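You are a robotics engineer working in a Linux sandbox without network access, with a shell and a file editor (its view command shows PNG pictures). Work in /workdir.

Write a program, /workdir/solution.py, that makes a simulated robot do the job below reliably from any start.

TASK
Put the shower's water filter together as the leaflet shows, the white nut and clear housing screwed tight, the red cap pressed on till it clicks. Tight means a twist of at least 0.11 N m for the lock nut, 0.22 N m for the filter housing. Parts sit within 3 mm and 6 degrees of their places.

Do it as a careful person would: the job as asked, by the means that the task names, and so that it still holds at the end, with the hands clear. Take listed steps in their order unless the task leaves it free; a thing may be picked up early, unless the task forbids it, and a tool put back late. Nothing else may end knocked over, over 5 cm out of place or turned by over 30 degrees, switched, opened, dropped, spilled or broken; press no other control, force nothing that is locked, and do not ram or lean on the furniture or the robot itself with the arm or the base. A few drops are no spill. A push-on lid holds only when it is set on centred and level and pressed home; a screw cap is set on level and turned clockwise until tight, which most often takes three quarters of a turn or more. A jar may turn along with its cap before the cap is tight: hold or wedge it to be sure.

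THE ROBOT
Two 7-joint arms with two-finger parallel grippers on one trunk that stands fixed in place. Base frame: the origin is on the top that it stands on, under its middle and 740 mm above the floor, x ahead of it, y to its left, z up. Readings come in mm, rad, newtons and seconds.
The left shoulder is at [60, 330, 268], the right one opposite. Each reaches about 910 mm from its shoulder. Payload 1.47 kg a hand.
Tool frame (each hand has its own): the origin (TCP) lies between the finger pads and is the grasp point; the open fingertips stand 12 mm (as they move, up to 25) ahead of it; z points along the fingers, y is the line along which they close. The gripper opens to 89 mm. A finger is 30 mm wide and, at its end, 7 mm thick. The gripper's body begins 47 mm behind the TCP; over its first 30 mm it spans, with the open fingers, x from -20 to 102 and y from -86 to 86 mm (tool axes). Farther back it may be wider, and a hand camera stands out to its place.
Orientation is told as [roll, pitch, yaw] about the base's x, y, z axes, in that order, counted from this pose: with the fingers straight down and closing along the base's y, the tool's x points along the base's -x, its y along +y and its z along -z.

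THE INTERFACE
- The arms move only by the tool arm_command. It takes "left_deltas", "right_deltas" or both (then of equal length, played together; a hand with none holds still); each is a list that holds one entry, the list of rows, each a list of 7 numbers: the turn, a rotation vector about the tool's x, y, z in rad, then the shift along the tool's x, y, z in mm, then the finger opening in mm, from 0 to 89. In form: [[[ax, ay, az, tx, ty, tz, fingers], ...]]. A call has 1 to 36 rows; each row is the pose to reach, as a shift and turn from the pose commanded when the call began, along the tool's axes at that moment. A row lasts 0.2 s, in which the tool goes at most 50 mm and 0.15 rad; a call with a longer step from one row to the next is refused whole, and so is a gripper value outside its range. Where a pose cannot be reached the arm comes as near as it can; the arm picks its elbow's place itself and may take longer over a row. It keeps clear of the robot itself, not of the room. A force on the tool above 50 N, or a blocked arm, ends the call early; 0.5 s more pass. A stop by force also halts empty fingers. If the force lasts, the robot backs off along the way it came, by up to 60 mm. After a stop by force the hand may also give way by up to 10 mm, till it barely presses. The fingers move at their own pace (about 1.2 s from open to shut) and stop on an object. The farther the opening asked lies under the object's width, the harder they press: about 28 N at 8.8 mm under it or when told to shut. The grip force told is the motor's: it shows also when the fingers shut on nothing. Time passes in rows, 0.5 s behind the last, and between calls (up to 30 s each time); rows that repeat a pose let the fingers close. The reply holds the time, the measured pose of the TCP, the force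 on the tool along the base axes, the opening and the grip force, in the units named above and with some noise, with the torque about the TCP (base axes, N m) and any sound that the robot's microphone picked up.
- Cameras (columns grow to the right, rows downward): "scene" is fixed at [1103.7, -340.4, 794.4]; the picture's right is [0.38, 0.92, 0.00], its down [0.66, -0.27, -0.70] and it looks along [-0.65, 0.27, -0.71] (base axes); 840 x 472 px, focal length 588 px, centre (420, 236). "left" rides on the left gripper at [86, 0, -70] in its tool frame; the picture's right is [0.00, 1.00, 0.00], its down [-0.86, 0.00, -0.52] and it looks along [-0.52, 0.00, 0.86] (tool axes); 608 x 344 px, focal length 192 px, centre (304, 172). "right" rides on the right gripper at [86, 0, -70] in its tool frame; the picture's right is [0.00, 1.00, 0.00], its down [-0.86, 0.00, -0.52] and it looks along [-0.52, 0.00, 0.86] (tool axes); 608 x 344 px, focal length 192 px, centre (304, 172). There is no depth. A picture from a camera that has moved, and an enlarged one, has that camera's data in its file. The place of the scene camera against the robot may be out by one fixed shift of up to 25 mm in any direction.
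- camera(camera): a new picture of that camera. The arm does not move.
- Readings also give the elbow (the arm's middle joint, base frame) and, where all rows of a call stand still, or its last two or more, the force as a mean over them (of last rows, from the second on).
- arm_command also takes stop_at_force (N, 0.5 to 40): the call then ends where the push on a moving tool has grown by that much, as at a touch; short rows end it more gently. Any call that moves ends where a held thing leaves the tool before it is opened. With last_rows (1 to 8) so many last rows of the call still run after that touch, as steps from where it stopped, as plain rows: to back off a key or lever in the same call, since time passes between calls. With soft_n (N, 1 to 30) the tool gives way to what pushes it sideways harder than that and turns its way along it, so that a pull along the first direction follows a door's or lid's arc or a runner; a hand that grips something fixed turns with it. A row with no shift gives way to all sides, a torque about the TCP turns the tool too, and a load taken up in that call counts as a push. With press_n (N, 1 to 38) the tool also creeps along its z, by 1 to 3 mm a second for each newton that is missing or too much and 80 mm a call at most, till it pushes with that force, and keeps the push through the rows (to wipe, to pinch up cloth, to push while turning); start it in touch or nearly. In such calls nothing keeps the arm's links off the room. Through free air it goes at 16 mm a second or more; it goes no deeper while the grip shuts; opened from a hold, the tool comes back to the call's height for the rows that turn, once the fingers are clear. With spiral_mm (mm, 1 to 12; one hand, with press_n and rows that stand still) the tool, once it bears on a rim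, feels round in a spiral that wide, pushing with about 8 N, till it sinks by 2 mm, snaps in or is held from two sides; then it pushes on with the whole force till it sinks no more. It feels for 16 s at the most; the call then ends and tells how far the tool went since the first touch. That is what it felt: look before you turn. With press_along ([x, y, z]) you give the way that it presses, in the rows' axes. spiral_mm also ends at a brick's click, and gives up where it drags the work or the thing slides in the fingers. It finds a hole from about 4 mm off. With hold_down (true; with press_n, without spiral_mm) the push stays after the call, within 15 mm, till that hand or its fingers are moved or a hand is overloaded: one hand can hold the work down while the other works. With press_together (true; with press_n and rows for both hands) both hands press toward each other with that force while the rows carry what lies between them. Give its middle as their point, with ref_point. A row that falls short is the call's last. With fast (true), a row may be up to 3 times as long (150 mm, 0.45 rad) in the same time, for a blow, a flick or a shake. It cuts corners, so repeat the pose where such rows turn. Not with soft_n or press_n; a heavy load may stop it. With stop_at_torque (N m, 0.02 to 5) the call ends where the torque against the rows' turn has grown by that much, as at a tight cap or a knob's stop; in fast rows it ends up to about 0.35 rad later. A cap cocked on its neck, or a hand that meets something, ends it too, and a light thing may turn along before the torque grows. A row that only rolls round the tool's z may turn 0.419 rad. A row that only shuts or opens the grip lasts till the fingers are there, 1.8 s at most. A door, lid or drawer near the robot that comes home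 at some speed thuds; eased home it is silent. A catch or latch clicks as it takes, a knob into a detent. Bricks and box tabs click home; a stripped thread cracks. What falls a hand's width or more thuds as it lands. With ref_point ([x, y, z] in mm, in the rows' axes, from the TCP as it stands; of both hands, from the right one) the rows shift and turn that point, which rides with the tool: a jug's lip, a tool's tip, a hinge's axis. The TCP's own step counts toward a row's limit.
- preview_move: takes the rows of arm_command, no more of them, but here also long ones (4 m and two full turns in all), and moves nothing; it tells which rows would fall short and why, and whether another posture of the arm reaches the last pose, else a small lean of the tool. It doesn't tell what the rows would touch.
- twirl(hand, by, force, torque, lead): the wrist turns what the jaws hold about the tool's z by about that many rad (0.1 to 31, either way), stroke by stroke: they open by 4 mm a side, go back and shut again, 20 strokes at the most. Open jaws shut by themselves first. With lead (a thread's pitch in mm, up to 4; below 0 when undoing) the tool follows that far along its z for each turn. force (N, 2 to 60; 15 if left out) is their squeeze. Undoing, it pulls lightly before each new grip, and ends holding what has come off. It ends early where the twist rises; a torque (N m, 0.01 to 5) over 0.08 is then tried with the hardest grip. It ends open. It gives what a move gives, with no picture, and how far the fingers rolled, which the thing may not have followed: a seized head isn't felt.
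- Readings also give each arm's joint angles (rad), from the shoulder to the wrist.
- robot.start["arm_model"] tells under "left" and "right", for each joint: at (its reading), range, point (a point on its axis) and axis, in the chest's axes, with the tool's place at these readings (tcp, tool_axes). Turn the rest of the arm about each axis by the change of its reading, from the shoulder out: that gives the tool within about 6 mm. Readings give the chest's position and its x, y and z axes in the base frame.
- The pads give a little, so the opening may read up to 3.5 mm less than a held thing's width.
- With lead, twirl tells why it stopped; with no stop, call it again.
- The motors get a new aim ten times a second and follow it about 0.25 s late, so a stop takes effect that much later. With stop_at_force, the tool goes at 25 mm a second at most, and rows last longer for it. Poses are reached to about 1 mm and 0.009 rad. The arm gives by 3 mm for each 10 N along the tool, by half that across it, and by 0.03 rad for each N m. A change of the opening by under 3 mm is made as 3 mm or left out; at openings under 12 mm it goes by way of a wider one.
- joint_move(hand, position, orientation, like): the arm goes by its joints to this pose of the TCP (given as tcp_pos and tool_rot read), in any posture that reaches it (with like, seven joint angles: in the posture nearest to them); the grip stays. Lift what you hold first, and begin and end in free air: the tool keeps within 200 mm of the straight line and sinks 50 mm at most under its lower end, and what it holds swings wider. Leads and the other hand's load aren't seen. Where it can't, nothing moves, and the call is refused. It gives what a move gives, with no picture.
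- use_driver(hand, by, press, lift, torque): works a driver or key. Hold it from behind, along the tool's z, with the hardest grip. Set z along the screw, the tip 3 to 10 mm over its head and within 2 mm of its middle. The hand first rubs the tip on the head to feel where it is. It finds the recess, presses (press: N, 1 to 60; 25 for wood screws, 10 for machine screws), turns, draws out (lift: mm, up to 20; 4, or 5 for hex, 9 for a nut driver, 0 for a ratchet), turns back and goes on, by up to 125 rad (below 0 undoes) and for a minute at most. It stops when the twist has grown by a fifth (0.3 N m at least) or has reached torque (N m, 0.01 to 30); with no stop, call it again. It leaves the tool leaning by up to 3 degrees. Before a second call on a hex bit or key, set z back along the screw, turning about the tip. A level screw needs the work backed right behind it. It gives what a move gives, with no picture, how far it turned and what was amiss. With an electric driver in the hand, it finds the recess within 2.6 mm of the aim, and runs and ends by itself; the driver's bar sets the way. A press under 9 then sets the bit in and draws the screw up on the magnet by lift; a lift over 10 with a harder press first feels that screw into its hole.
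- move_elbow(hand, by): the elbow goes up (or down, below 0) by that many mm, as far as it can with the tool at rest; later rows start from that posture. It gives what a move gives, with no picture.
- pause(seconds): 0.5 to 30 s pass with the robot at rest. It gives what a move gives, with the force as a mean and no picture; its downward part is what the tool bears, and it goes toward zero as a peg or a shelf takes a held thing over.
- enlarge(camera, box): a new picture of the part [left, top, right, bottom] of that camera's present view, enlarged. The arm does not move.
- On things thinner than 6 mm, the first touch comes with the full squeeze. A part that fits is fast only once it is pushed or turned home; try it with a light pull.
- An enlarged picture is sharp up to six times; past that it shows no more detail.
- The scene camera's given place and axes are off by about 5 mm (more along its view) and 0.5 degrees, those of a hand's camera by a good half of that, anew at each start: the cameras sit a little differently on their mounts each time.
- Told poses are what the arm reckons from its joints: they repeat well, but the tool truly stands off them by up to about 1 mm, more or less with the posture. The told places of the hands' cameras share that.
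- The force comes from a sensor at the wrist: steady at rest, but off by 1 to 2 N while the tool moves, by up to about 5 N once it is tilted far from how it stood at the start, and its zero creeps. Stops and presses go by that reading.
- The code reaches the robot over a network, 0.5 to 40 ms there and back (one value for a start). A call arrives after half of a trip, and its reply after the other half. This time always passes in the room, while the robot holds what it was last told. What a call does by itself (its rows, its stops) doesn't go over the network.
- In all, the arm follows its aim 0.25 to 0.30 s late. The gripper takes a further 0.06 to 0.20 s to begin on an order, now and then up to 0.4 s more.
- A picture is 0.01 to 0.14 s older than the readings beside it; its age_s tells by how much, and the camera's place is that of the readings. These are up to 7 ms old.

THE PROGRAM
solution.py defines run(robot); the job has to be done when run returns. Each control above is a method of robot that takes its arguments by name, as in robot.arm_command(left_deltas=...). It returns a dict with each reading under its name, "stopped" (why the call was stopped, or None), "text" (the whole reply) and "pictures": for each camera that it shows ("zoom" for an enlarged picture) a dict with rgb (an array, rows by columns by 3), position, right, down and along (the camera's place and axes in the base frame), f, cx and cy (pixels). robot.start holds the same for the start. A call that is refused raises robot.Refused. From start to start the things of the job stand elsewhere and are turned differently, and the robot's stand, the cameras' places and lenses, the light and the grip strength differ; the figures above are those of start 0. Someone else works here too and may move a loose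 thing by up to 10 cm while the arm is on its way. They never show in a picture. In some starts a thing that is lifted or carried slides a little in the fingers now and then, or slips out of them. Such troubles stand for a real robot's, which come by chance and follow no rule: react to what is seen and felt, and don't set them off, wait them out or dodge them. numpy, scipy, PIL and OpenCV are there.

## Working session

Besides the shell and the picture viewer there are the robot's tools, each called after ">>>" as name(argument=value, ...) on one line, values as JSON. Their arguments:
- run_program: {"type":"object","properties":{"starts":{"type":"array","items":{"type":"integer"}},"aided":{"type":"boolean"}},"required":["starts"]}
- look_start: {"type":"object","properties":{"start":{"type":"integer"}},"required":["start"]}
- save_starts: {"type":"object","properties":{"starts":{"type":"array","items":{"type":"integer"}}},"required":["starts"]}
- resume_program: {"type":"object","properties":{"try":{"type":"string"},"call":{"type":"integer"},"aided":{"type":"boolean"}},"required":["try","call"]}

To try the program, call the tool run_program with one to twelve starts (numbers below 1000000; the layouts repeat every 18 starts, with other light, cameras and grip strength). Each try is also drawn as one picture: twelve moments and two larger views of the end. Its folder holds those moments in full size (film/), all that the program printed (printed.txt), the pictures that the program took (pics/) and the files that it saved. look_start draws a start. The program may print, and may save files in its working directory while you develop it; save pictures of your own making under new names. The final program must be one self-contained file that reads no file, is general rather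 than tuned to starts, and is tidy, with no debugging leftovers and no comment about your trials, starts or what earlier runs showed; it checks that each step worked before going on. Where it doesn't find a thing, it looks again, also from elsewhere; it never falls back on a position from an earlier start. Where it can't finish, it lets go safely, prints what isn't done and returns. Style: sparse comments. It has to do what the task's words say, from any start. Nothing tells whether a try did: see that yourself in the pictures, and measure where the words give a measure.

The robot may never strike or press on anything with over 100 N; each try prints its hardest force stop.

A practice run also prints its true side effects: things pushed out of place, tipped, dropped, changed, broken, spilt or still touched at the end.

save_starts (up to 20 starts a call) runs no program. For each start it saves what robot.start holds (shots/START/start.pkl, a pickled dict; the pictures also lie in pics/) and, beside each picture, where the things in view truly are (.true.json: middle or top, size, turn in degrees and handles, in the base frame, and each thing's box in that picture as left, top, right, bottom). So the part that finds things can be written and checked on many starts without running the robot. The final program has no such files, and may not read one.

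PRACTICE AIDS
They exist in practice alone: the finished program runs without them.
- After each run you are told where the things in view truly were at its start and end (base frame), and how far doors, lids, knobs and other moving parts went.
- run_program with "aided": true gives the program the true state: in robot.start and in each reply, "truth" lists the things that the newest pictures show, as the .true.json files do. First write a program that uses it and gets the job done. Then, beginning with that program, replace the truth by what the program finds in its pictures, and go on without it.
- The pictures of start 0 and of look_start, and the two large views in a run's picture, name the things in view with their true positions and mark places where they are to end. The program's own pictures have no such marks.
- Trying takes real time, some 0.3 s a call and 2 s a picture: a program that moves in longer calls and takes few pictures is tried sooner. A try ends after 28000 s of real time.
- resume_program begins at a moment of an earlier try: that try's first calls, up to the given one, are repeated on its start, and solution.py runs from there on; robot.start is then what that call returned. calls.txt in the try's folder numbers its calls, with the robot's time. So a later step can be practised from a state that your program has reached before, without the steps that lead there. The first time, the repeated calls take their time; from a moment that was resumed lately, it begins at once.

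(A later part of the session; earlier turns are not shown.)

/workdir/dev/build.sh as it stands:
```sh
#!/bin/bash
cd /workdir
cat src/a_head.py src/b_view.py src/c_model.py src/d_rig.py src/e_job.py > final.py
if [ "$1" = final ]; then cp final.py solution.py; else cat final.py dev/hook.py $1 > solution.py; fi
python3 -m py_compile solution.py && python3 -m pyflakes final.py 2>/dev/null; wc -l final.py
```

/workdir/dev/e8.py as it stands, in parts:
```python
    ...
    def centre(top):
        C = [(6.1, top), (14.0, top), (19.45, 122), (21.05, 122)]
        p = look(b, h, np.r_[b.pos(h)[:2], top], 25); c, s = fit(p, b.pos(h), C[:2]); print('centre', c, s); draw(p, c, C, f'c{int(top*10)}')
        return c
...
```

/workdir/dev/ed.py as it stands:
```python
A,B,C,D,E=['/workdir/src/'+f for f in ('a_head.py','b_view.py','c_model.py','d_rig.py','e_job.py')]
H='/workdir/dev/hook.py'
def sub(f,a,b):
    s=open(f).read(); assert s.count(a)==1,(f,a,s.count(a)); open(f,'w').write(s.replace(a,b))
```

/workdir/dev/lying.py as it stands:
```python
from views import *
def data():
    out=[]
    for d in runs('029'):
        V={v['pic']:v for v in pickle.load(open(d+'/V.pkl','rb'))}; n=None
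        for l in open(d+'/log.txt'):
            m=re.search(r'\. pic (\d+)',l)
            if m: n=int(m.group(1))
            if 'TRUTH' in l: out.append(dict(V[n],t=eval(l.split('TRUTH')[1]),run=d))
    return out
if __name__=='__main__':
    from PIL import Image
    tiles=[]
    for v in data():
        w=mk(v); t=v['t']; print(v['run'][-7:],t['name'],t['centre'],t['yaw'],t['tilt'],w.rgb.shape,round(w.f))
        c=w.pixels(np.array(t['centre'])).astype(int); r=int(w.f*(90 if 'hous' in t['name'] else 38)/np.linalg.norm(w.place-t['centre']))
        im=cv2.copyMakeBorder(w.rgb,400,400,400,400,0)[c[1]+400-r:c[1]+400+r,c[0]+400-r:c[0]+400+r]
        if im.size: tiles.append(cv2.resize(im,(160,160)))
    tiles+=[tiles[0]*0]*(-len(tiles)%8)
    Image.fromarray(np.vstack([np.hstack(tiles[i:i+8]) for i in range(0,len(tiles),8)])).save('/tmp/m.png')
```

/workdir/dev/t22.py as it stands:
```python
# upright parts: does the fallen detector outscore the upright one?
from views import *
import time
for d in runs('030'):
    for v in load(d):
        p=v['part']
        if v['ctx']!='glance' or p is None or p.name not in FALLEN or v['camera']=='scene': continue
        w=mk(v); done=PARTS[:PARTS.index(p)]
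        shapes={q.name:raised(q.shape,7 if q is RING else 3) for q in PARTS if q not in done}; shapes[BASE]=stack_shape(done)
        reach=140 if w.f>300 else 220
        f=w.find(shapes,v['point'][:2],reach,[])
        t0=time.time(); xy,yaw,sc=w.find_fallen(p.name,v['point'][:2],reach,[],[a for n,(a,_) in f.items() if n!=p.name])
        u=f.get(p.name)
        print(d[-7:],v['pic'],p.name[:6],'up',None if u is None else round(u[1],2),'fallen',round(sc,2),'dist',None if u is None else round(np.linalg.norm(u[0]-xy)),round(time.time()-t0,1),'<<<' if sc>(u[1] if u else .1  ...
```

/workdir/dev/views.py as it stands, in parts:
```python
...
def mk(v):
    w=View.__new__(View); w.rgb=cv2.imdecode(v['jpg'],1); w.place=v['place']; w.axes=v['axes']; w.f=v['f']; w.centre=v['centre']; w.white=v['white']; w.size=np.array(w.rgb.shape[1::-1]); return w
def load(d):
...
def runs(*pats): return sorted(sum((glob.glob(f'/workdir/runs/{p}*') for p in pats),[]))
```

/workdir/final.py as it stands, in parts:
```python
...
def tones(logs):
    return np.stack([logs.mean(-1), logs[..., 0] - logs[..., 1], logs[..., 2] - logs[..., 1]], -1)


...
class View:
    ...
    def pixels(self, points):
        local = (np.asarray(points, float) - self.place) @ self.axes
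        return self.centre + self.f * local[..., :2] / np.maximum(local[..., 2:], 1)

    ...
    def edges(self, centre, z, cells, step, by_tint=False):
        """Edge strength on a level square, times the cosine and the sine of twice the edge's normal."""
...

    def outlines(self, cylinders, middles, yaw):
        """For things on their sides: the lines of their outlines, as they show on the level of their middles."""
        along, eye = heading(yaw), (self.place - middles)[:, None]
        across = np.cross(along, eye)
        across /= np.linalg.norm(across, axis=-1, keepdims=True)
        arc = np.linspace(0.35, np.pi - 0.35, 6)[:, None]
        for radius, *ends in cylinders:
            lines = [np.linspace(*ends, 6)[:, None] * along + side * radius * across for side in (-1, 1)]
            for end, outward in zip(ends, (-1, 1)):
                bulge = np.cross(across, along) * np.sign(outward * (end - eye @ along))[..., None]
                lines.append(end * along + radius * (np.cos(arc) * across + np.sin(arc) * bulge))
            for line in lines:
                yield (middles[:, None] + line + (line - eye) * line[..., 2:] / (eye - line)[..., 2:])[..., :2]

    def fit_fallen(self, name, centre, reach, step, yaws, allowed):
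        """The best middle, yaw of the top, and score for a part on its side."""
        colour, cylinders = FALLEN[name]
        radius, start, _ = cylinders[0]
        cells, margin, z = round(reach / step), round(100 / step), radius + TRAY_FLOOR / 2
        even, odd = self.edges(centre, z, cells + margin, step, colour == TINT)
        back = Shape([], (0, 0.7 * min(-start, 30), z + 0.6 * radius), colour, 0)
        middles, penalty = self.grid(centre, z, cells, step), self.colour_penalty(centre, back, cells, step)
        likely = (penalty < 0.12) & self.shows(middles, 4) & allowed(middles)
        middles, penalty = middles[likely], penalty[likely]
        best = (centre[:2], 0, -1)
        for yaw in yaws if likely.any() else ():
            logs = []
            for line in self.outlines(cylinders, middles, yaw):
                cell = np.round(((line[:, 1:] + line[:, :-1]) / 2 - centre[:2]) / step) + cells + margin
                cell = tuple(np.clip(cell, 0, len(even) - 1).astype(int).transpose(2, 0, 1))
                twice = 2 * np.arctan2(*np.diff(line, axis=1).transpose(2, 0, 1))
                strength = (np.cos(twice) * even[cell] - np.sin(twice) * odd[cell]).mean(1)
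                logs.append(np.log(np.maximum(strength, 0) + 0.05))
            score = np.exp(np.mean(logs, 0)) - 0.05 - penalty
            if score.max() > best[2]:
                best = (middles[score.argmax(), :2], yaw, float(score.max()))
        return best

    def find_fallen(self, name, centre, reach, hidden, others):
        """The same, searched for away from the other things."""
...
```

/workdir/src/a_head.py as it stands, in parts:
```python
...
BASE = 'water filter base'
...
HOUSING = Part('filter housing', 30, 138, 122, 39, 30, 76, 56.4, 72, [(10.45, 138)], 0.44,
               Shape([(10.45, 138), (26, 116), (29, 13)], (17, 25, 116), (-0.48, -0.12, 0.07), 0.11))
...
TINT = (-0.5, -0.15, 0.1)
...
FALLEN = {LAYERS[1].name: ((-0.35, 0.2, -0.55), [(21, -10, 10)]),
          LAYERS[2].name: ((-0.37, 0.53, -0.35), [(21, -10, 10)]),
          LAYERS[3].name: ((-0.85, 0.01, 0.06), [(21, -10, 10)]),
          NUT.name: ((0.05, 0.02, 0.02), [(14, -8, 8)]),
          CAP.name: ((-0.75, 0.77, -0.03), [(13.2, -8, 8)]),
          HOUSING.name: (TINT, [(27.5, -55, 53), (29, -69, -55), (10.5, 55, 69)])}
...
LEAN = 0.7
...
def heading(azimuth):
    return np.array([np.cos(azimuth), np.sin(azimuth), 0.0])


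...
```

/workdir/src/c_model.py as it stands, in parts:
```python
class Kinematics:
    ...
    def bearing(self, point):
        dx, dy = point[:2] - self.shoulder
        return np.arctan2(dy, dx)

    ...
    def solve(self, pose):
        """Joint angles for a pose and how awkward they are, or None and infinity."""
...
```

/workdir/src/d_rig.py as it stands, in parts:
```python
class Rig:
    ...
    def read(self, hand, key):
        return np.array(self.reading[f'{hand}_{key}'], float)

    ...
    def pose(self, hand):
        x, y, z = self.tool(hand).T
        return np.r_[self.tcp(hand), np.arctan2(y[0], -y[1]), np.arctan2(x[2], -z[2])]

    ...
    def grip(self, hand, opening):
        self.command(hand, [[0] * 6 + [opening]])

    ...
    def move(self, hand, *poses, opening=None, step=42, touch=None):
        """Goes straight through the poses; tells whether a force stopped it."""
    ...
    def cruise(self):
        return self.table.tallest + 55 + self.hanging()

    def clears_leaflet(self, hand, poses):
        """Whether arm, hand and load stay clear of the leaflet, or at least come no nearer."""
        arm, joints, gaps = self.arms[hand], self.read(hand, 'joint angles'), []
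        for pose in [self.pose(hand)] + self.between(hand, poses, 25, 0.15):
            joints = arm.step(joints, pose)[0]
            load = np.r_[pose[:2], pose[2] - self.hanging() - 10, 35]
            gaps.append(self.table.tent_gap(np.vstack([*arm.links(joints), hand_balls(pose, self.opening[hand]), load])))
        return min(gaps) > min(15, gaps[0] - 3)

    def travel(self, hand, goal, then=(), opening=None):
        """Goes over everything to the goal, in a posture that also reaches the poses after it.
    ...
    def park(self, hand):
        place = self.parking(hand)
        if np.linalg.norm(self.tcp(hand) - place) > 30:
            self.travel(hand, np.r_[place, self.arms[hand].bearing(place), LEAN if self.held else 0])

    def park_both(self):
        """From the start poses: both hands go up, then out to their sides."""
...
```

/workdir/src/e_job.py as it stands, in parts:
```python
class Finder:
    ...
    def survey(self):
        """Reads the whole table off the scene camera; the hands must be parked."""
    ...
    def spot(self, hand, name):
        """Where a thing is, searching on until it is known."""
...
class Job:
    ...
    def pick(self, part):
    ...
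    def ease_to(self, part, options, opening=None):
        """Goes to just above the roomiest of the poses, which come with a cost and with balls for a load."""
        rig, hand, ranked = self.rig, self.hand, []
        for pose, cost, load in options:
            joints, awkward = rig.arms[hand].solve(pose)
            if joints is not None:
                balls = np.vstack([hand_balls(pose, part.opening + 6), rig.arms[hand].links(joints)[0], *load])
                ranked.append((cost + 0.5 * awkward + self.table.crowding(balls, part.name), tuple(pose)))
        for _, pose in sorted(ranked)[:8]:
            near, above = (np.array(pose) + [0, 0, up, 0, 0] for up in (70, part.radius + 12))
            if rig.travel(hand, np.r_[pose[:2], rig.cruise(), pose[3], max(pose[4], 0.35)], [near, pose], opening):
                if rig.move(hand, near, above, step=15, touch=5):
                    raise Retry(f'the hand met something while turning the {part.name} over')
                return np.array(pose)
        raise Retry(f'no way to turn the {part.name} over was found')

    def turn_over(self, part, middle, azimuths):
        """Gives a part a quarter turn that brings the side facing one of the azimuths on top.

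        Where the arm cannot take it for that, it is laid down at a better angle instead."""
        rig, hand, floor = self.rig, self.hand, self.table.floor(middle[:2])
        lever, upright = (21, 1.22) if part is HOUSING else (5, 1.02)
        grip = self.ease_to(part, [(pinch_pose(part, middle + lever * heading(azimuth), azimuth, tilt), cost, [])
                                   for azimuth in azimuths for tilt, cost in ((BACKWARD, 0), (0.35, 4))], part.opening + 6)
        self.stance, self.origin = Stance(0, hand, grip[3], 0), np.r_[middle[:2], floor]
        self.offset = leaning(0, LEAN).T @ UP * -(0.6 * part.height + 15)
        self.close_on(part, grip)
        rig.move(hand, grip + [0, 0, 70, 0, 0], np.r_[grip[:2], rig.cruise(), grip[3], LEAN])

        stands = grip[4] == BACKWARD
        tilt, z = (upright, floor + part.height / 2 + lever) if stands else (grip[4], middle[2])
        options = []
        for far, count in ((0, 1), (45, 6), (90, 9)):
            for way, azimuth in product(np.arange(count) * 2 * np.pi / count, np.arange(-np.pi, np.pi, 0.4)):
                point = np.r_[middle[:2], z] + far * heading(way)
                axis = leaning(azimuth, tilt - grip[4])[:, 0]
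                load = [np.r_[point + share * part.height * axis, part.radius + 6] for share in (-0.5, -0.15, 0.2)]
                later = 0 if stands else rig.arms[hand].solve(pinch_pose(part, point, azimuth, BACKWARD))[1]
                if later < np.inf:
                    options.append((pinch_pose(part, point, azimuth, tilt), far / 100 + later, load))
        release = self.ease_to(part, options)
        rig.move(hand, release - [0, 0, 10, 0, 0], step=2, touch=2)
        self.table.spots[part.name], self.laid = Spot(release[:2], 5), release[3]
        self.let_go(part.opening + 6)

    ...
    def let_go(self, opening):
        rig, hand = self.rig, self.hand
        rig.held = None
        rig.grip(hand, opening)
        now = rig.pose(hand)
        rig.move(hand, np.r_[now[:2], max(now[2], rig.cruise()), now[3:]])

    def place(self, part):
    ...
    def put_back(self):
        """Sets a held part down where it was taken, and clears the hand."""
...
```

```bash
cd /workdir; for s in 4 9 45; do echo "== $s"; grep -n -m1 -B22 "!! ease_to Retry('no way to turn the filter" runs/032_start$s/log.txt | cut -c1-250; done
```

```text
== 4
378- 315.8 #180      . pic 40 {camera:right, box:[27,30,581,344]} 
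379- 315.8 #180    find -> {}
380- 315.8 #180    find_fallen -> [[717.07, -155.16],3.510,0.119]
381- 315.8 #180   <- glance True
382- 315.8 #180   pickings -> [St(1.0,r,0.18,0),St(1.0,r,0.36,0),St(1.1,r,0.53,0),St(1.2,r,0.01,0)..30]
383- 315.8 #180   park left
384- 319.7 #182     . arm r 6  [670.100,-163.900,204.300] F [-0.200,0.300,0.000] M -0.030 w 88.800 j [0.56, 0.26, -0.3, 2.13, -0.04, 0.06, 0.16]  
385- 319.7 #182   travel -> True
386- 319.7 #182   first_reached -> St(1.0,r,0.18,0)
387- 319.7 #182   glance right [717.07, -155.16] filter housing
388- 319.7 #183      . pic 41 {camera:right, box:[131,86,477,282]} 
389- 319.7 #183      truth filter housing [716.000,-155.000,33.000] [-6.000,71.000] tilt 90
390- 319.7 #183    find -> {lock nut:[[673.07, -129.16],0.657], dust cap:[[649.07, -58.16],0.423], sealing r:[[653.07, -219.16],0.393]}
391- 319.7 #183    find_fallen -> [[714.57, -154.16],3.510,0.292]
392- 319.7 #183   <- glance True
393- 319.7 #183  <- approach [[714.57, -154.16],3,3.510]
394- 319.7 #183  turn_over filter housing [714.57, -154.16, 32.2] [3.510]
395- 319.7 #183   ease_to
396- 319.7 #184      . preview right hand would fall short: row 4, 5, 6 (row 4: the arm is stretched; short by 4.0 mm and 0.419 rad; another posture of the arm reaches the last pose)
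397- 319.7 #185      . preview right hand would fall short: row 4, 5, 6, 7, 8 (row 4: the arm is stretched; short by 2.0 mm and 0.279 rad; another posture of the arm reaches the last pose)
398- 319.7 #186      . preview right hand would fall short: row 5, 6, 7, 8, 9 (row 5: the arm is stretched; short by 5.0 mm and 0.576 rad; another posture of the arm reaches the last pose)
399- 319.7 #186    travel -> False
400: 319.7 #186   !! ease_to Retry('no way to turn the filter housing over was found')
== 9
282- 220.0 #137      . pic 30 {camera:right, box:[0,0,608,344]} 
283- 220.0 #137      truth filter housing [807.000,-116.000,39.000] [-7.000,86.000] tilt 84
284- 220.0 #137    find -> {lock nut:[[680.46, -131.59],0.501], sealing r:[[651.46, -206.59],0.321]}
285- 220.0 #137    find_fallen -> [[806.46, -114.09],0.180,0.158]
286- 220.0 #137   <- glance True
287- 220.0 #137   pickings -> [St(0.7,r,0.36,0),St(0.7,r,0.18,0),St(0.7,r,0.53,0),St(0.9,r,0.01,0)..14]
288- 220.0 #137   park left
289- 224.3 #139     . arm r 6  [761.900,-130.700,204.800] F [0.400,-0.100,0.000] M 0.030 w 88.900 j [0.04, 0.55, 0.26, 1.68, -0.19, 0.23, 0.02]  
290- 224.3 #139   travel -> True
291- 224.3 #139   first_reached -> St(0.7,r,0.36,0)
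292- 224.3 #139   glance right [806.46, -114.09] filter housing
293- 224.3 #140      . pic 31 {camera:right, box:[131,84,477,280]} 
294- 224.3 #140      truth filter housing [807.000,-116.000,39.000] [-7.000,86.000] tilt 84
295- 224.3 #140    find -> {lock nut:[[680.46, -132.09],0.627]}
296- 224.3 #140    find_fallen -> [[800.46, -116.59],3.330,0.197]
297- 224.3 #140   <- glance True
298- 224.3 #140  <- approach [[800.46, -116.59],3,3.330]
299- 224.3 #140  turn_over filter housing [800.46, -116.59, 28.2] [3.330]
300- 224.3 #140   ease_to
301- 224.3 #141      . preview right hand would fall short: row 3, 4, 5, 6, 7, 8 (row 3: the arm is stretched; short by 3.0 mm and 0.279 rad; another posture of the arm reaches the last pose)
302- 224.3 #142      . preview right hand would fall short: row 3, 4, 5, 6, 7, 8, 9, 10 (row 3: the arm is stretched; short by 2.0 mm and 0.052 rad; another posture of the arm reaches the last pose)
303- 224.3 #142    travel -> False
304: 224.3 #142   !! ease_to Retry('no way to turn the filter housing over was found')
== 45
529- 456.6 #263    find -> {black car:[[322.64, -239.84],0.491], water fil:[[488.64, -163.84],0.213]}
530- 456.6 #263    find_fallen -> [[712.14, -199.84],3.310,0.156]
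531- 456.6 #263   <- glance True
532- 456.6 #263   pickings -> [St(0.6,r,0.18,0),St(0.8,r,0.36,0),St(0.9,r,0.01,0),St(1.0,r,0.53,0)..28]
533- 456.6 #263   park left
534- 462.0 #265     . arm r 8  [666.100,-210.000,204.700] F [0.500,0.400,0.400] M -0.060 w 88.800 j [2.57, -0.79, -1.84, 1.71, 1.71, -0.82, -2.08]  
535- 462.0 #265   travel -> True
536- 462.0 #265   first_reached -> St(0.6,r,0.18,0)
537- 462.0 #265   glance right [712.14, -199.84] filter housing
538- 462.0 #266      . pic 55 {camera:right, box:[129,86,475,282]} 
539- 462.0 #266      truth filter housing [702.000,-207.000,41.000] [-6.000,88.000] tilt 82
540- 462.0 #266    find -> {lock nut:[[671.14, -127.84],0.677], filter ho:[[673.14, -209.84],0.120]}
541- 462.0 #266    find_fallen -> [[703.64, -205.84],3.370,0.201]
542- 462.0 #266   <- glance True
543- 462.0 #266  <- approach [[703.64, -205.84],3,3.370]
544- 462.0 #266  turn_over filter housing [703.64, -205.84, 32.2] [3.370]
545- 462.0 #266   ease_to
546- 462.0 #267      . preview right hand would fall short: row 2, 3, 4, 5, 6, 7, 8, 9 (row 2: joint 1, 6 at its end (1 is at the shoulder); short by 1.0 mm and 0.227 rad; another posture of the arm re
547- 462.0 #268      . preview right hand would fall short: row 2, 3, 4, 5, 6, 7, 8, 9 (row 2: joint 7 at its end (1 is at the shoulder); short by 2.0 mm and 0.506 rad; another posture of the arm reach
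548- 462.0 #269      . preview right hand would fall short: row 3, 4, 5, 6, 7, 8, 9, 10, 11 (row 3: joint 1 at its end (1 is at the shoulder); short by 3.0 mm and 0.559 rad; another posture of the arm 
549- 462.0 #270      . preview right hand would fall short: row 2, 3, 4, 5, 6, 7, 8, 9, 10, 11 (row 2: joint 7 at its end (1 is at the shoulder); short by 0.0 mm and 0.122 rad; another posture of the a
550- 462.0 #270    travel -> False
551: 462.0 #270   !! ease_to Retry('no way to turn the filter housing over was found')
```

```bash
cd /workdir; cat > dev/t24.py <<'E'
from views import *
from PIL import Image
def hdata():
    out=[]
    for d in runs('029','030_start55','031','032','033','034','035'):
        V={v['pic']:v for v in pickle.load(open(d+'/V.pkl','rb'))}; n=None; seen=set()
        for l in open(d+'/log.txt'):
            m=re.search(r'\. pic (\d+)',l)
            if m: n=int(m.group(1))
            m=re.search(r'truth filter housing \[(.*?)\] .* tilt (\d+)',l)
            if m and 60<int(m.group(2))<120 and n in V:
                c=np.array(eval(m.group(1))); key=tuple(np.round(c/5))+tuple(np.round(V[n]['place']/25))
                if key not in seen: seen.add(key); out.append(dict(V[n],c=c,run=d))
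    return out
if __name__=='__main__':
    tiles=[]
    for v in hdata():
        w=mk(v); c=v['c']; xy,yaw,sc=w.find_fallen(HOUSING.name,c,40,[],[])
        x2=w.fit_fallen(HOUSING.name,xy,24,1.5,yaw+np.pi+np.linspace(-.15,.15,11),lambda p:True)
        print(len(tiles),v['run'][-11:],v['pic'],c,np.round(xy-c[:2]),round(yaw,2),round(sc,2),'flip',round(x2[2],2))
        im=cv2.resize(w.rgb,None,fx=2,fy=2); cyl=FALLEN[HOUSING.name][1]
        p=(2*w.pixels(c)).astype(int); r=2*int(w.f*95/np.linalg.norm(w.place-c))
        cv2.arrowedLine(im,tuple(p),tuple((2*w.pixels(c+25*heading(yaw))).astype(int)),(255,0,255),2)
        im=cv2.copyMakeBorder(im,900,900,900,900,0)[p[1]+900-r:p[1]+900+r,p[0]+900-r:p[0]+900+r]; tiles.append(cv2.resize(im,(260,260),interpolation=cv2.INTER_AREA))
    tiles+=[tiles[0]*0]*(-len(tiles)%5)
    Image.fromarray(np.vstack([np.hstack(tiles[i:i+5]) for i in range(0,len(tiles),5)])).save('/tmp/m.png')
E
cd dev; python3 t24.py
```

```text
0 030_start55 71 [ 665. -154.   33.] [-2. 30.] 6.25 0.12 flip 0.1
1 031_start48 57 [515. 417.  33.] [-1.  1.] 5.64 0.18 flip 0.11
2 /032_start2 38 [499. 275.  33.] [-0. -1.] 4.47 0.18 flip 0.1
3 /032_start2 39 [499. 275.  33.] [-0. -1.] 4.46 0.2 flip 0.15
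4 /032_start2 61 [479. 311.  33.] [ 1. -2.] 1.73 0.23 flip 0.12
5 /032_start4 41 [ 716. -155.   33.] [-2.  1.] 3.49 0.27 flip 0.09
6 032_start45 32 [ 787. -107.   38.] [-2. -1.] 0.52 0.15 flip 0.16
7 032_start45 35 [ 738. -167.   33.] [-1.  1.] 5.11 0.2 flip 0.1
8 032_start45 38 [ 717. -224.   37.] [-0.  0.] 1.66 0.18 flip 0.1
9 032_start45 55 [ 702. -207.   41.] [1. 1.] 3.35 0.19 flip 0.11
10 032_start45 64 [ 702. -207.   41.] [0. 1.] 3.35 0.21 flip 0.12
11 /032_start9 30 [ 807. -116.   39.] [-0.  2.] 0.17 0.16 flip 0.14
12 /032_start9 31 [ 807. -116.   39.] [-7. -1.] 3.33 0.2 flip 0.13
```

View /tmp/m.png

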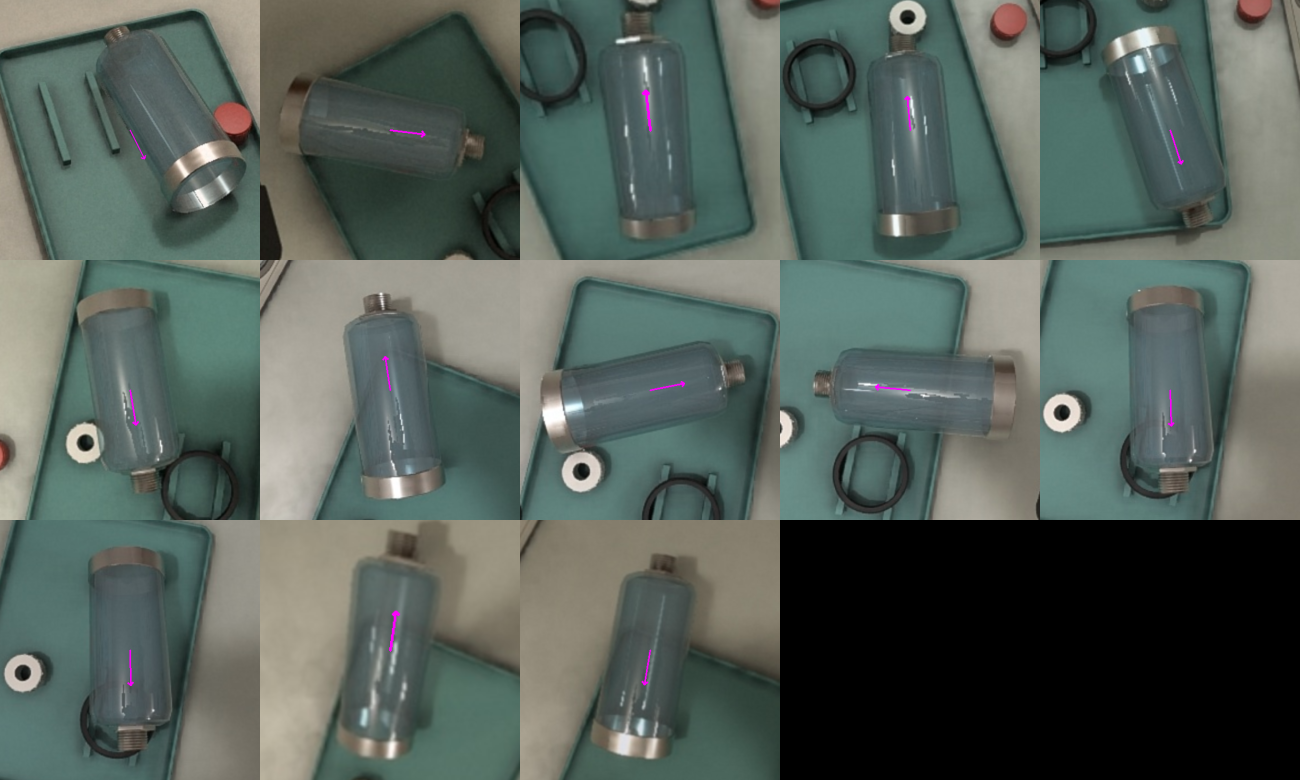

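```bash
cd /workdir; cat > /tmp/p.py <<'E'
from ed import *
sub(B,"""        even, odd = self.edges(centre, z, cells + margin, step, colour == TINT)
""","""        # The housing's clear body shows by its tint alone.
        maps = [self.edges(centre, z, cells + margin, step, colour == TINT and each is cylinders[0]) for each in cylinders]
""")
sub(B,"""            for line in self.outlines(cylinders, middles, yaw):
                cell = np.round(((line[:, 1:] + line[:, :-1]) / 2 - centre[:2]) / step) + cells + margin
                cell = tuple(np.clip(cell, 0, len(even) - 1).astype(int).transpose(2, 0, 1))
                twice = 2 * np.arctan2(*np.diff(line, axis=1).transpose(2, 0, 1))
                strength = (np.cos(twice) * even[cell] - np.sin(twice) * odd[cell]).mean(1)
                logs.append(np.log(np.maximum(strength, 0) + 0.05))
""","""            for cylinder, (even, odd) in zip(cylinders, maps):
                for line in self.outline(cylinder, middles, yaw):
                    cell = np.round(((line[:, 1:] + line[:, :-1]) / 2 - centre[:2]) / step) + cells + margin
                    cell = tuple(np.clip(cell, 0, len(even) - 1).astype(int).transpose(2, 0, 1))
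                    twice = 2 * np.arctan2(*np.diff(line, axis=1).transpose(2, 0, 1))
                    strength = (np.cos(twice) * even[cell] - np.sin(twice) * odd[cell]).mean(1)
                    logs.append(np.log(np.maximum(strength, 0) + 0.05))
""")
s=open(B).read()
i=s.index("    def outlines("); j=s.index("    def fit_fallen(")
s=s[:i]+'''    def outline(self, cylinder, middles, yaw):
        """The four lines round a cylinder on its side, as they show on the level of its middle."""
        radius, *ends = cylinder
        along, eye = heading(yaw), (self.place - middles)[:, None]
        across = np.cross(along, eye)
        across /= np.linalg.norm(across, axis=-1, keepdims=True)
        arc = np.linspace(0.35, np.pi - 0.35, 6)[:, None]
        lines = [np.linspace(*ends, 6)[:, None] * along + side * radius * across for side in (-1, 1)]
        for end, outward in zip(ends, (-1, 1)):
            bulge = np.cross(across, along) * np.sign(outward * (end - eye @ along))[..., None]
            lines.append(end * along + radius * (np.cos(arc) * across + np.sin(arc) * bulge))
        return [(middles[:, None] + line + (line - eye) * line[..., 2:] / (eye - line)[..., 2:])[..., :2] for line in lines]

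'''+s[j:]
open(B,'w').write(s)
E
cd dev && PYTHONPATH=. python3 /tmp/p.py; ./build.sh; python3 t24.py; python3 t22.py | grep filter
```

```text
1381 final.py
0 030_start55 71 [ 665. -154.   33.] [-2. 31.] 0.08 0.12 flip 0.11
1 031_start48 57 [515. 417.  33.] [-0.  2.] 5.6 0.17 flip 0.06
2 /032_start2 38 [499. 275.  33.] [ -6. -22.] 4.43 0.12 flip 0.07
3 /032_start2 39 [499. 275.  33.] [ 0. -2.] 4.46 0.13 flip 0.12
4 /032_start2 61 [479. 311.  33.] [ 1. -1.] 1.73 0.21 flip 0.12
5 /032_start4 41 [ 716. -155.   33.] [-1. -2.] 3.54 0.21 flip 0.07
6 032_start45 32 [ 787. -107.   38.] [-6. -4.] 3.66 0.16 flip 0.12
7 032_start45 35 [ 738. -167.   33.] [0. 1.] 5.11 0.2 flip 0.11
8 032_start45 38 [ 717. -224.   37.] [-1.  0.] 1.67 0.17 flip 0.07
9 032_start45 55 [ 702. -207.   41.] [4. 2.] 3.38 0.18 flip 0.09
10 032_start45 64 [ 702. -207.   41.] [-1.  0.] 3.35 0.16 flip 0.09
11 /032_start9 30 [ 807. -116.   39.] [-0.  2.] 0.17 0.17 flip 0.11
12 /032_start9 31 [ 807. -116.   39.] [-3.  0.] 0.17 0.16 flip 0.14
start38 57 filter up 0.16 fallen -0.0 dist 20 0.2 
start39 52 filter up None fallen -0.04 dist None 0.1 
start39 53 filter up None fallen -0.03 dist None 0.1 
start39 58 filter up 0.15 fallen -0.04 dist 30 0.1 
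start44 58 filter up 0.17 fallen -0.02 dist 40 0.2 
start44 64 filter up 0.17 fallen -0.05 dist 32 0.1 
start45 52 filter up 0.15 fallen -0.01 dist 39 0.2 
start45 58 filter up 0.18 fallen -0.01 dist 33 0.2 
start45 64 filter up 0.16 fallen -0.02 dist 35 0.2 
start48 62 filter up None fallen -1 dist None 0.0 
start48 68 filter up 0.16 fallen -1 dist 3 0.0 
start49 54 filter up 0.15 fallen -0.04 dist 29 0.1 
start50 58 filter up 0.18 fallen -0.06 dist 28 0.1 
start52 52 filter up 0.14 fallen -0.02 dist 30 0.2 
start54 52 filter up 0.15 fallen 0.0 dist 35 0.2 
start55 66 filter up 0.12 fallen -0.03 dist 29 0.2 
start55 68 filter up None fallen 0.09 dist None 0.3 <<<
start55 73 filter up None fallen 0.13 dist None 0.3 <<<
start55 74 filter up None fallen 0.17 dist None 0.3 <<<
start55 75 filter up None fallen 0.11 dist None 0.3 <<<
start55 76 filter up None fallen 0.11 dist None 0.2 <<<
start55 77 filter up None fallen -1 dist None 0.0 
start55 78 filter up None fallen 0.01 dist None 0.1 
start55 79 filter up None fallen -1 dist None 0.0 
start55 80 filter up None fallen 0.14 dist None 0.4 <<<
start55 81 filter up None fallen -1 dist None 0.0 
start55 82 filter up None fallen 0.1 dist None 0.2 <<<
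start66 62 filter up 0.15 fallen -1 dist 2 0.0 
```

```bash
cd /workdir; cat > /tmp/p.py <<'E'
from ed import *
sub(B,"""        # The housing's clear body shows by its tint alone.
        maps = [self.edges(centre, z, cells + margin, step, colour == TINT and each is cylinders[0]) for each in cylinders]
""","""        even, odd = self.edges(centre, z, cells + margin, step, colour == TINT)
""")
sub(B,"""            for cylinder, (even, odd) in zip(cylinders, maps):
""","""            for cylinder in cylinders:
""")
E
cd dev && PYTHONPATH=. python3 /tmp/p.py; ./build.sh; cat > t25.py <<'E'
from t24 import *
def cue(w,xy,yaw):
    logs=np.log(cv2.GaussianBlur(w.rgb.astype(np.float32),(0,0),1)+12)
    mid=np.r_[xy,31.]; along=heading(yaw); eye=w.place-mid
    across=np.cross(along,eye); across/=np.linalg.norm(across); toward=np.cross(across,along)
    def s(a,c,t):
        p=np.clip(w.pixels(mid+np.array(a)[:,None]*along+c*across+t*toward),0,w.size-1).astype(int); return logs[p[:,1],p[:,0]]
    A=[59,62,65]
    return [np.median(np.linalg.norm(s(A,k*21,20)-s(A,k*38,0),axis=1)) for k in (-1,1)], [np.median(np.linalg.norm(s(A,k*21,20)-s(A,0,10),axis=1)) for k in (-1,1)]
L=hdata()
V=pickle.load(open('/workdir/runs/030_start55/V.pkl','rb'))
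L+=[dict(v,c=np.array([665,-154,33.]),run='030_start55') for v in V if v['pic'] in (68,73,74,75,76,80)]
from lying import data
L+=[dict(v,c=np.array(v['t']['centre'])) for v in data()[-2:] if 'hous' in v['t']['name']]
for i,v in enumerate(L):
    w=mk(v); c=v['c']; xy,yaw,sc=w.find_fallen(HOUSING.name,c,40,[],[])
    print(i,v['pic'],np.round(xy-c[:2]),round(yaw,2),round(sc,2),'top',np.round(cue(w,xy,yaw),2).tolist(),'bottom',np.round(cue(w,xy,yaw+np.pi),2).tolist())
E
python3 t25.py
```

```text
1380 final.py
0 71 [-2. 30.] 6.25 0.12 top [[0.28999999165534973, 0.18000000715255737], [0.25999999046325684, 0.36000001430511475]] bottom [[0.009999999776482582, 1.2699999809265137], [0.3100000023841858, 0.8600000143051147]]
1 57 [-1.  1.] 5.64 0.18 top [[0.029999999329447746, 0.14000000059604645], [0.75, 0.8700000047683716]] bottom [[0.18000000715255737, 1.5700000524520874], [0.20999999344348907, 1.7000000476837158]]
2 38 [-0. -1.] 4.47 0.18 top [[0.49000000953674316, 0.029999999329447746], [0.5, 0.4699999988079071]] bottom [[0.23999999463558197, 0.4399999976158142], [0.09000000357627869, 0.3100000023841858]]
3 39 [-0. -1.] 4.46 0.2 top [[0.33000001311302185, 0.03999999910593033], [0.550000011920929, 0.41999998688697815]] bottom [[0.3700000047683716, 0.3100000023841858], [0.1899999976158142, 0.49000000953674316]]
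4 61 [ 1. -2.] 1.73 0.23 top [[1.5, 0.44999998807907104], [0.3799999952316284, 0.3799999952316284]] bottom [[0.46000000834465027, 0.3700000047683716], [1.149999976158142, 1.0800000429153442]]
5 41 [-2.  1.] 3.49 0.27 top [[0.23000000417232513, 0.07999999821186066], [0.3100000023841858, 0.6399999856948853]] bottom [[0.15000000596046448, 0.3700000047683716], [0.20000000298023224, 0.28999999165534973]]
6 32 [-2. -1.] 0.52 0.15 top [[0.05000000074505806, 0.47999998927116394], [1.0099999904632568, 0.49000000953674316]] bottom [[0.3100000023841858, 0.3799999952316284], [0.7900000214576721, 0.4399999976158142]]
7 35 [-1.  1.] 5.11 0.2 top [[0.1599999964237213, 0.03999999910593033], [0.30000001192092896, 0.6299999952316284]] bottom [[1.2400000095367432, 0.4099999964237213], [1.600000023841858, 1.4299999475479126]]
8 38 [-0.  0.] 1.66 0.18 top [[0.019999999552965164, 0.03999999910593033], [0.3400000035762787, 0.3700000047683716]] bottom [[1.340000033378601, 0.09000000357627869], [1.2400000095367432, 0.49000000953674316]]
9 55 [1. 1.] 3.35 0.19 top [[0.550000011920929, 0.3400000035762787], [0.30000001192092896, 0.4099999964237213]] bottom [[0.3199999928474426, 0.33000001311302185], [0.36000001430511475, 0.15000000596046448]]
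10 64 [0. 1.] 3.35 0.21 top [[0.47999998927116394, 0.47999998927116394], [0.3199999928474426, 0.5299999713897705]] bottom [[0.30000001192092896, 0.4099999964237213], [0.33000001311302185, 0.17000000178813934]]
11 30 [-0.  2.] 0.17 0.16 top [[0.009999999776482582, 0.2199999988079071], [1.440000057220459, 0.8999999761581421]] bottom [[0.28999999165534973, 0.15000000596046448], [0.30000001192092896, 0.17000000178813934]]
12 31 [-7. -1.] 3.33 0.2 top [[0.3199999928474426, 0.7699999809265137], [1.2599999904632568, 0.949999988079071]] bottom [[0.009999999776482582, 0.25], [0.6899999976158142, 0.17000000178813934]]
13 68 [0. 0.] 3.2 0.13 top [[0.10999999940395355, 0.5899999737739563], [0.3499999940395355, 0.36000001430511475]] bottom [[0.3799999952316284, 0.05000000074505806], [1.3700000047683716, 0.029999999329447746]]
14 73 [1. 1.] 3.15 0.17 top [[0.18000000715255737, 0.800000011920929], [0.8899999856948853, 0.5299999713897705]] bottom [[0.5099999904632568, 0.25999999046325684], [0.2800000011920929, 0.47999998927116394]]
15 74 [0. 2.] 3.22 0.22 top [[0.05000000074505806, 0.07999999821186066], [0.7300000190734863, 0.8199999928474426]] bottom [[0.30000001192092896, 0.7699999809265137], [0.09000000357627869, 0.25]]
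16 75 [-2. -3.] 3.21 0.17 top [[0.5099999904632568, 0.949999988079071], [0.4099999964237213, 0.949999988079071]] bottom [[0.4099999964237213, 0.3400000035762787], [0.14000000059604645, 0.1899999976158142]]
17 76 [ 6. -1.] 3.19 0.16 top [[0.4399999976158142, 0.3799999952316284], [0.8500000238418579, 0.7300000190734863]] bottom [[0.36000001430511475, 0.5799999833106995], [0.3400000035762787, 0.550000011920929]]
18 80 [ 2. -4.] 3.15 0.19 top [[0.03999999910593033, 0.10999999940395355], [0.75, 0.8500000238418579]] bottom [[1.0800000429153442, 0.3700000047683716], [0.11999999731779099, 0.12999999523162842]]
19 32 [-1.  2.] 3.94 0.19 top [[0.009999999776482582, 0.029999999329447746], [0.4399999976158142, 0.33000001311302185]] bottom [[0.8600000143051147, 0.5899999737739563], [0.3400000035762787, 1.190000057220459]]
20 33 [2. 4.] 3.98 0.16 top [[0.1899999976158142, 0.4099999964237213], [0.33000001311302185, 0.3799999952316284]] bottom [[0.699999988079071, 0.8199999928474426], [0.20999999344348907, 1.440000057220459]]
```

```bash
cd /workdir/dev; cat > t25.py <<'E'
from t24 import *
np.set_printoptions(precision=2,suppress=True,linewidth=200)
def cue(w,xy,yaw):
    logs=np.log(cv2.GaussianBlur(w.rgb.astype(np.float32),(0,0),1)+12)-w.white
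    mid=np.r_[xy,31.]; along=heading(yaw); eye=w.place-mid
    across=np.cross(along,eye); across/=np.linalg.norm(across); toward=np.cross(across,along)
    out=[]
    for sg in (-1,1):
        P=np.array([mid+a*along+29*(sg*np.sin(t)*across+np.cos(t)*toward) for a in (58,61,64) for t in (0.55,0.7,0.85,1.0)])
        p=np.clip(w.pixels(P),0,w.size-1).astype(int); out.append(np.median(tones(logs[p[:,1],p[:,0]]),0))
    return np.array(out).T.ravel()
L=hdata()
V=pickle.load(open('/workdir/runs/030_start55/V.pkl','rb'))
L+=[dict(v,c=np.array([665,-154,33.]),run='030_start55') for v in V if v['pic'] in (68,73,74,75,76,80)]
from lying import data
L+=[dict(v,c=np.array(v['t']['centre'])) for v in data()[-2:] if 'hous' in v['t']['name']]
for i,v in enumerate(L):
    w=mk(v); c=v['c']; xy,yaw,sc=w.find_fallen(HOUSING.name,c,40,[],[])
    if i in (0,12): yaw+=np.pi
    print(i,v['pic'],'top',cue(w,xy,yaw),'bottom',cue(w,xy,yaw+np.pi))
E
python3 t25.py
```

```text
0 71 top [-0.55 -1.14 -0.25 -0.34  0.04  0.02] bottom [-0.61 -0.69 -0.13 -0.15  0.06 -0.01]
1 57 top [-1.01 -1.1  -0.3  -0.3   0.01  0.01] bottom [-0.65 -1.34  0.01  0.18 -0.03 -0.15]
2 38 top [-0.62 -0.59 -0.31 -0.29  0.04  0.03] bottom [-0.67 -0.46 -0.04  0.01 -0.    0.02]
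3 39 top [-0.53 -0.57 -0.29 -0.26  0.03  0.04] bottom [-0.71 -0.37  0.01  0.   -0.02 -0.  ]
4 61 top [-0.78 -0.95 -0.28 -0.25  0.02  0.03] bottom [-0.4  -0.44  0.02  0.04 -0.02 -0.02]
5 41 top [-0.83 -0.42 -0.26 -0.31  0.05  0.03] bottom [-0.36 -0.59  0.04  0.06 -0.03 -0.02]
6 32 top [-0.12 -0.41 -0.    0.01  0.   -0.02] bottom [-0.55 -0.37  0.03  0.04 -0.01 -0.02]
7 35 top [-0.56 -0.88 -0.29 -0.29  0.03  0.01] bottom [-0.57 -0.49  0.01  0.06 -0.01 -0.04]
8 38 top [-0.41 -0.39 -0.27 -0.29  0.03  0.03] bottom [-0.78 -0.49  0.09  0.04 -0.05 -0.02]
9 55 top [-0.65 -0.96 -0.26 -0.26  0.04  0.04] bottom [-0.4  -0.58  0.04  0.01 -0.01 -0.02]
10 64 top [-0.75 -1.13 -0.26 -0.24  0.04  0.04] bottom [-0.57 -0.73 -0.   -0.01 -0.02 -0.02]
11 30 top [-0.1  -0.41 -0.01  0.01 -0.01 -0.03] bottom [-0.57 -0.4  -0.04  0.01  0.01 -0.01]
12 31 top [-0.24 -0.55 -0.01  0.01 -0.01 -0.02] bottom [-0.59 -0.49 -0.08  0.02 -0.01 -0.01]
13 68 top [-0.54 -0.75 -0.31 -0.3   0.03  0.03] bottom [-0.45 -1.19  0.02  0.03 -0.01  0.05]
14 73 top [-0.85 -0.63 -0.28 -0.28  0.07  0.05] bottom [-0.45 -0.75  0.04 -0.3  -0.    0.01]
15 74 top [-0.57 -0.42 -0.26 -0.26  0.03  0.04] bottom [-0.47 -0.58  0.01 -0.   -0.02 -0.01]
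16 75 top [-0.99 -1.2  -0.3  -0.2   0.01  0.02] bottom [-0.58 -0.59 -0.03  0.03 -0.02 -0.01]
17 76 top [-0.82 -0.76 -0.23 -0.21  0.07  0.08] bottom [-0.63 -0.79  0.03 -0.09 -0.02 -0.01]
18 80 top [-0.66 -0.6  -0.33 -0.31  0.04  0.03] bottom [-0.56 -0.57 -0.    0.04 -0.02 -0.01]
19 32 top [-0.57 -0.73 -0.31 -0.31  0.02  0.01] bottom [-0.82 -0.26  0.03  0.02 -0.03  0.03]
20 33 top [-0.86 -0.96 -0.31 -0.28  0.05  0.04] bottom [-0.77 -0.16  0.02  0.02 -0.05  0.05]
```

```bash
cd /workdir; cat > /tmp/p.py <<'E'
from ed import *
sub(E,"""            if rig.travel(hand, np.r_[pose[:2], rig.cruise(), pose[3], max(pose[4], 0.35)], [near, pose], opening):
""","""            if rig.travel(hand, rig.over(hand, pose), [near, pose], opening):
""")
sub(E,"""grip + [0, 0, 70, 0, 0], np.r_[grip[:2], rig.cruise(), grip[3], LEAN])""","""grip + [0, 0, 70, 0, 0], rig.over(hand, grip))""")
sub(D,"""    def clears_leaflet(""","""    def over(self, hand, pose):
        \"\"\"A pose above the given one, at cruising height and at whichever tilt suits the arm.\"\"\"
        poses = [np.r_[pose[:2], self.cruise(), pose[3], tilt] for tilt in (pose[4], 0.35)]
        return min(poses, key=lambda each: self.arms[hand].solve(each)[1])

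    def clears_leaflet(""")
E
cd dev && PYTHONPATH=. python3 /tmp/p.py; cd ..
cat > dev/x5.py <<'E'

def _tr(job, part, tag):
    job.rig.robot.camera(camera='scene'); job.rig.robot.camera(camera=job.hand)
    t = _T[part.name]; print(' ', tag, part.name, t['centre'], 'yaw', t['yaw'], 'tilt', t['tilt'], 't', _S['t'])
def _recover(job, part, n=7):
    job.finder.upset = True; job.laid = None; job.balked = []
    for _ in range(n):
        try:
            job.pick(part); return True
        except Retry as e:
            print('   ', e); job.put_back(); _tr(job, part, '   now')
        except Failed as e:
            print('FAILED', e); break
def _DEV(job):
    rig = job.rig
    rig.park_both(); job.finder.survey()
    for tall in (BASE, HOUSING.name): job.finder.spot(None, tall)
    rng = np.random.default_rng(int(abs(rig.first['scene'].place[0]) * 1000))
    part = HOUSING
    _recover(job, part)
    for k in range(3):
        if not rig.held: break
        p = rig.pose(job.hand); base = job.table.spots[BASE].xy
        try:
            if k == 0:
                rig.move(job.hand, p + [0, 0, 25, 0, 0], np.r_[p[:2], p[2] + 25, p[3], rng.choice([0.15, 1.25])])
            else:
                xy = np.array([rng.uniform(480, 600), base[1] - rng.uniform(150, 220)]) if job.hand == 'right' else np.array([rng.uniform(660, 700), rng.uniform(150, 300)])
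                az = rig.arms[job.hand].bearing(xy) + rng.uniform(-1, 1)
                rig.travel(job.hand, np.r_[xy, 250, az, LEAN]); rig.move(job.hand, np.r_[xy, 135, az, rng.choice([0.15, 1.25])])
            job.let_go(89)
        except Retry as e:
            print('setup', e); job.put_back()
        _tr(job, part, 'toppled')
        _recover(job, part)
    job.put_back(); _tr(job, part, 'end')
    rig.park('right'); rig.park('left')
E
dev/build.sh dev/x5.py
```

```text
1385 final.py
```

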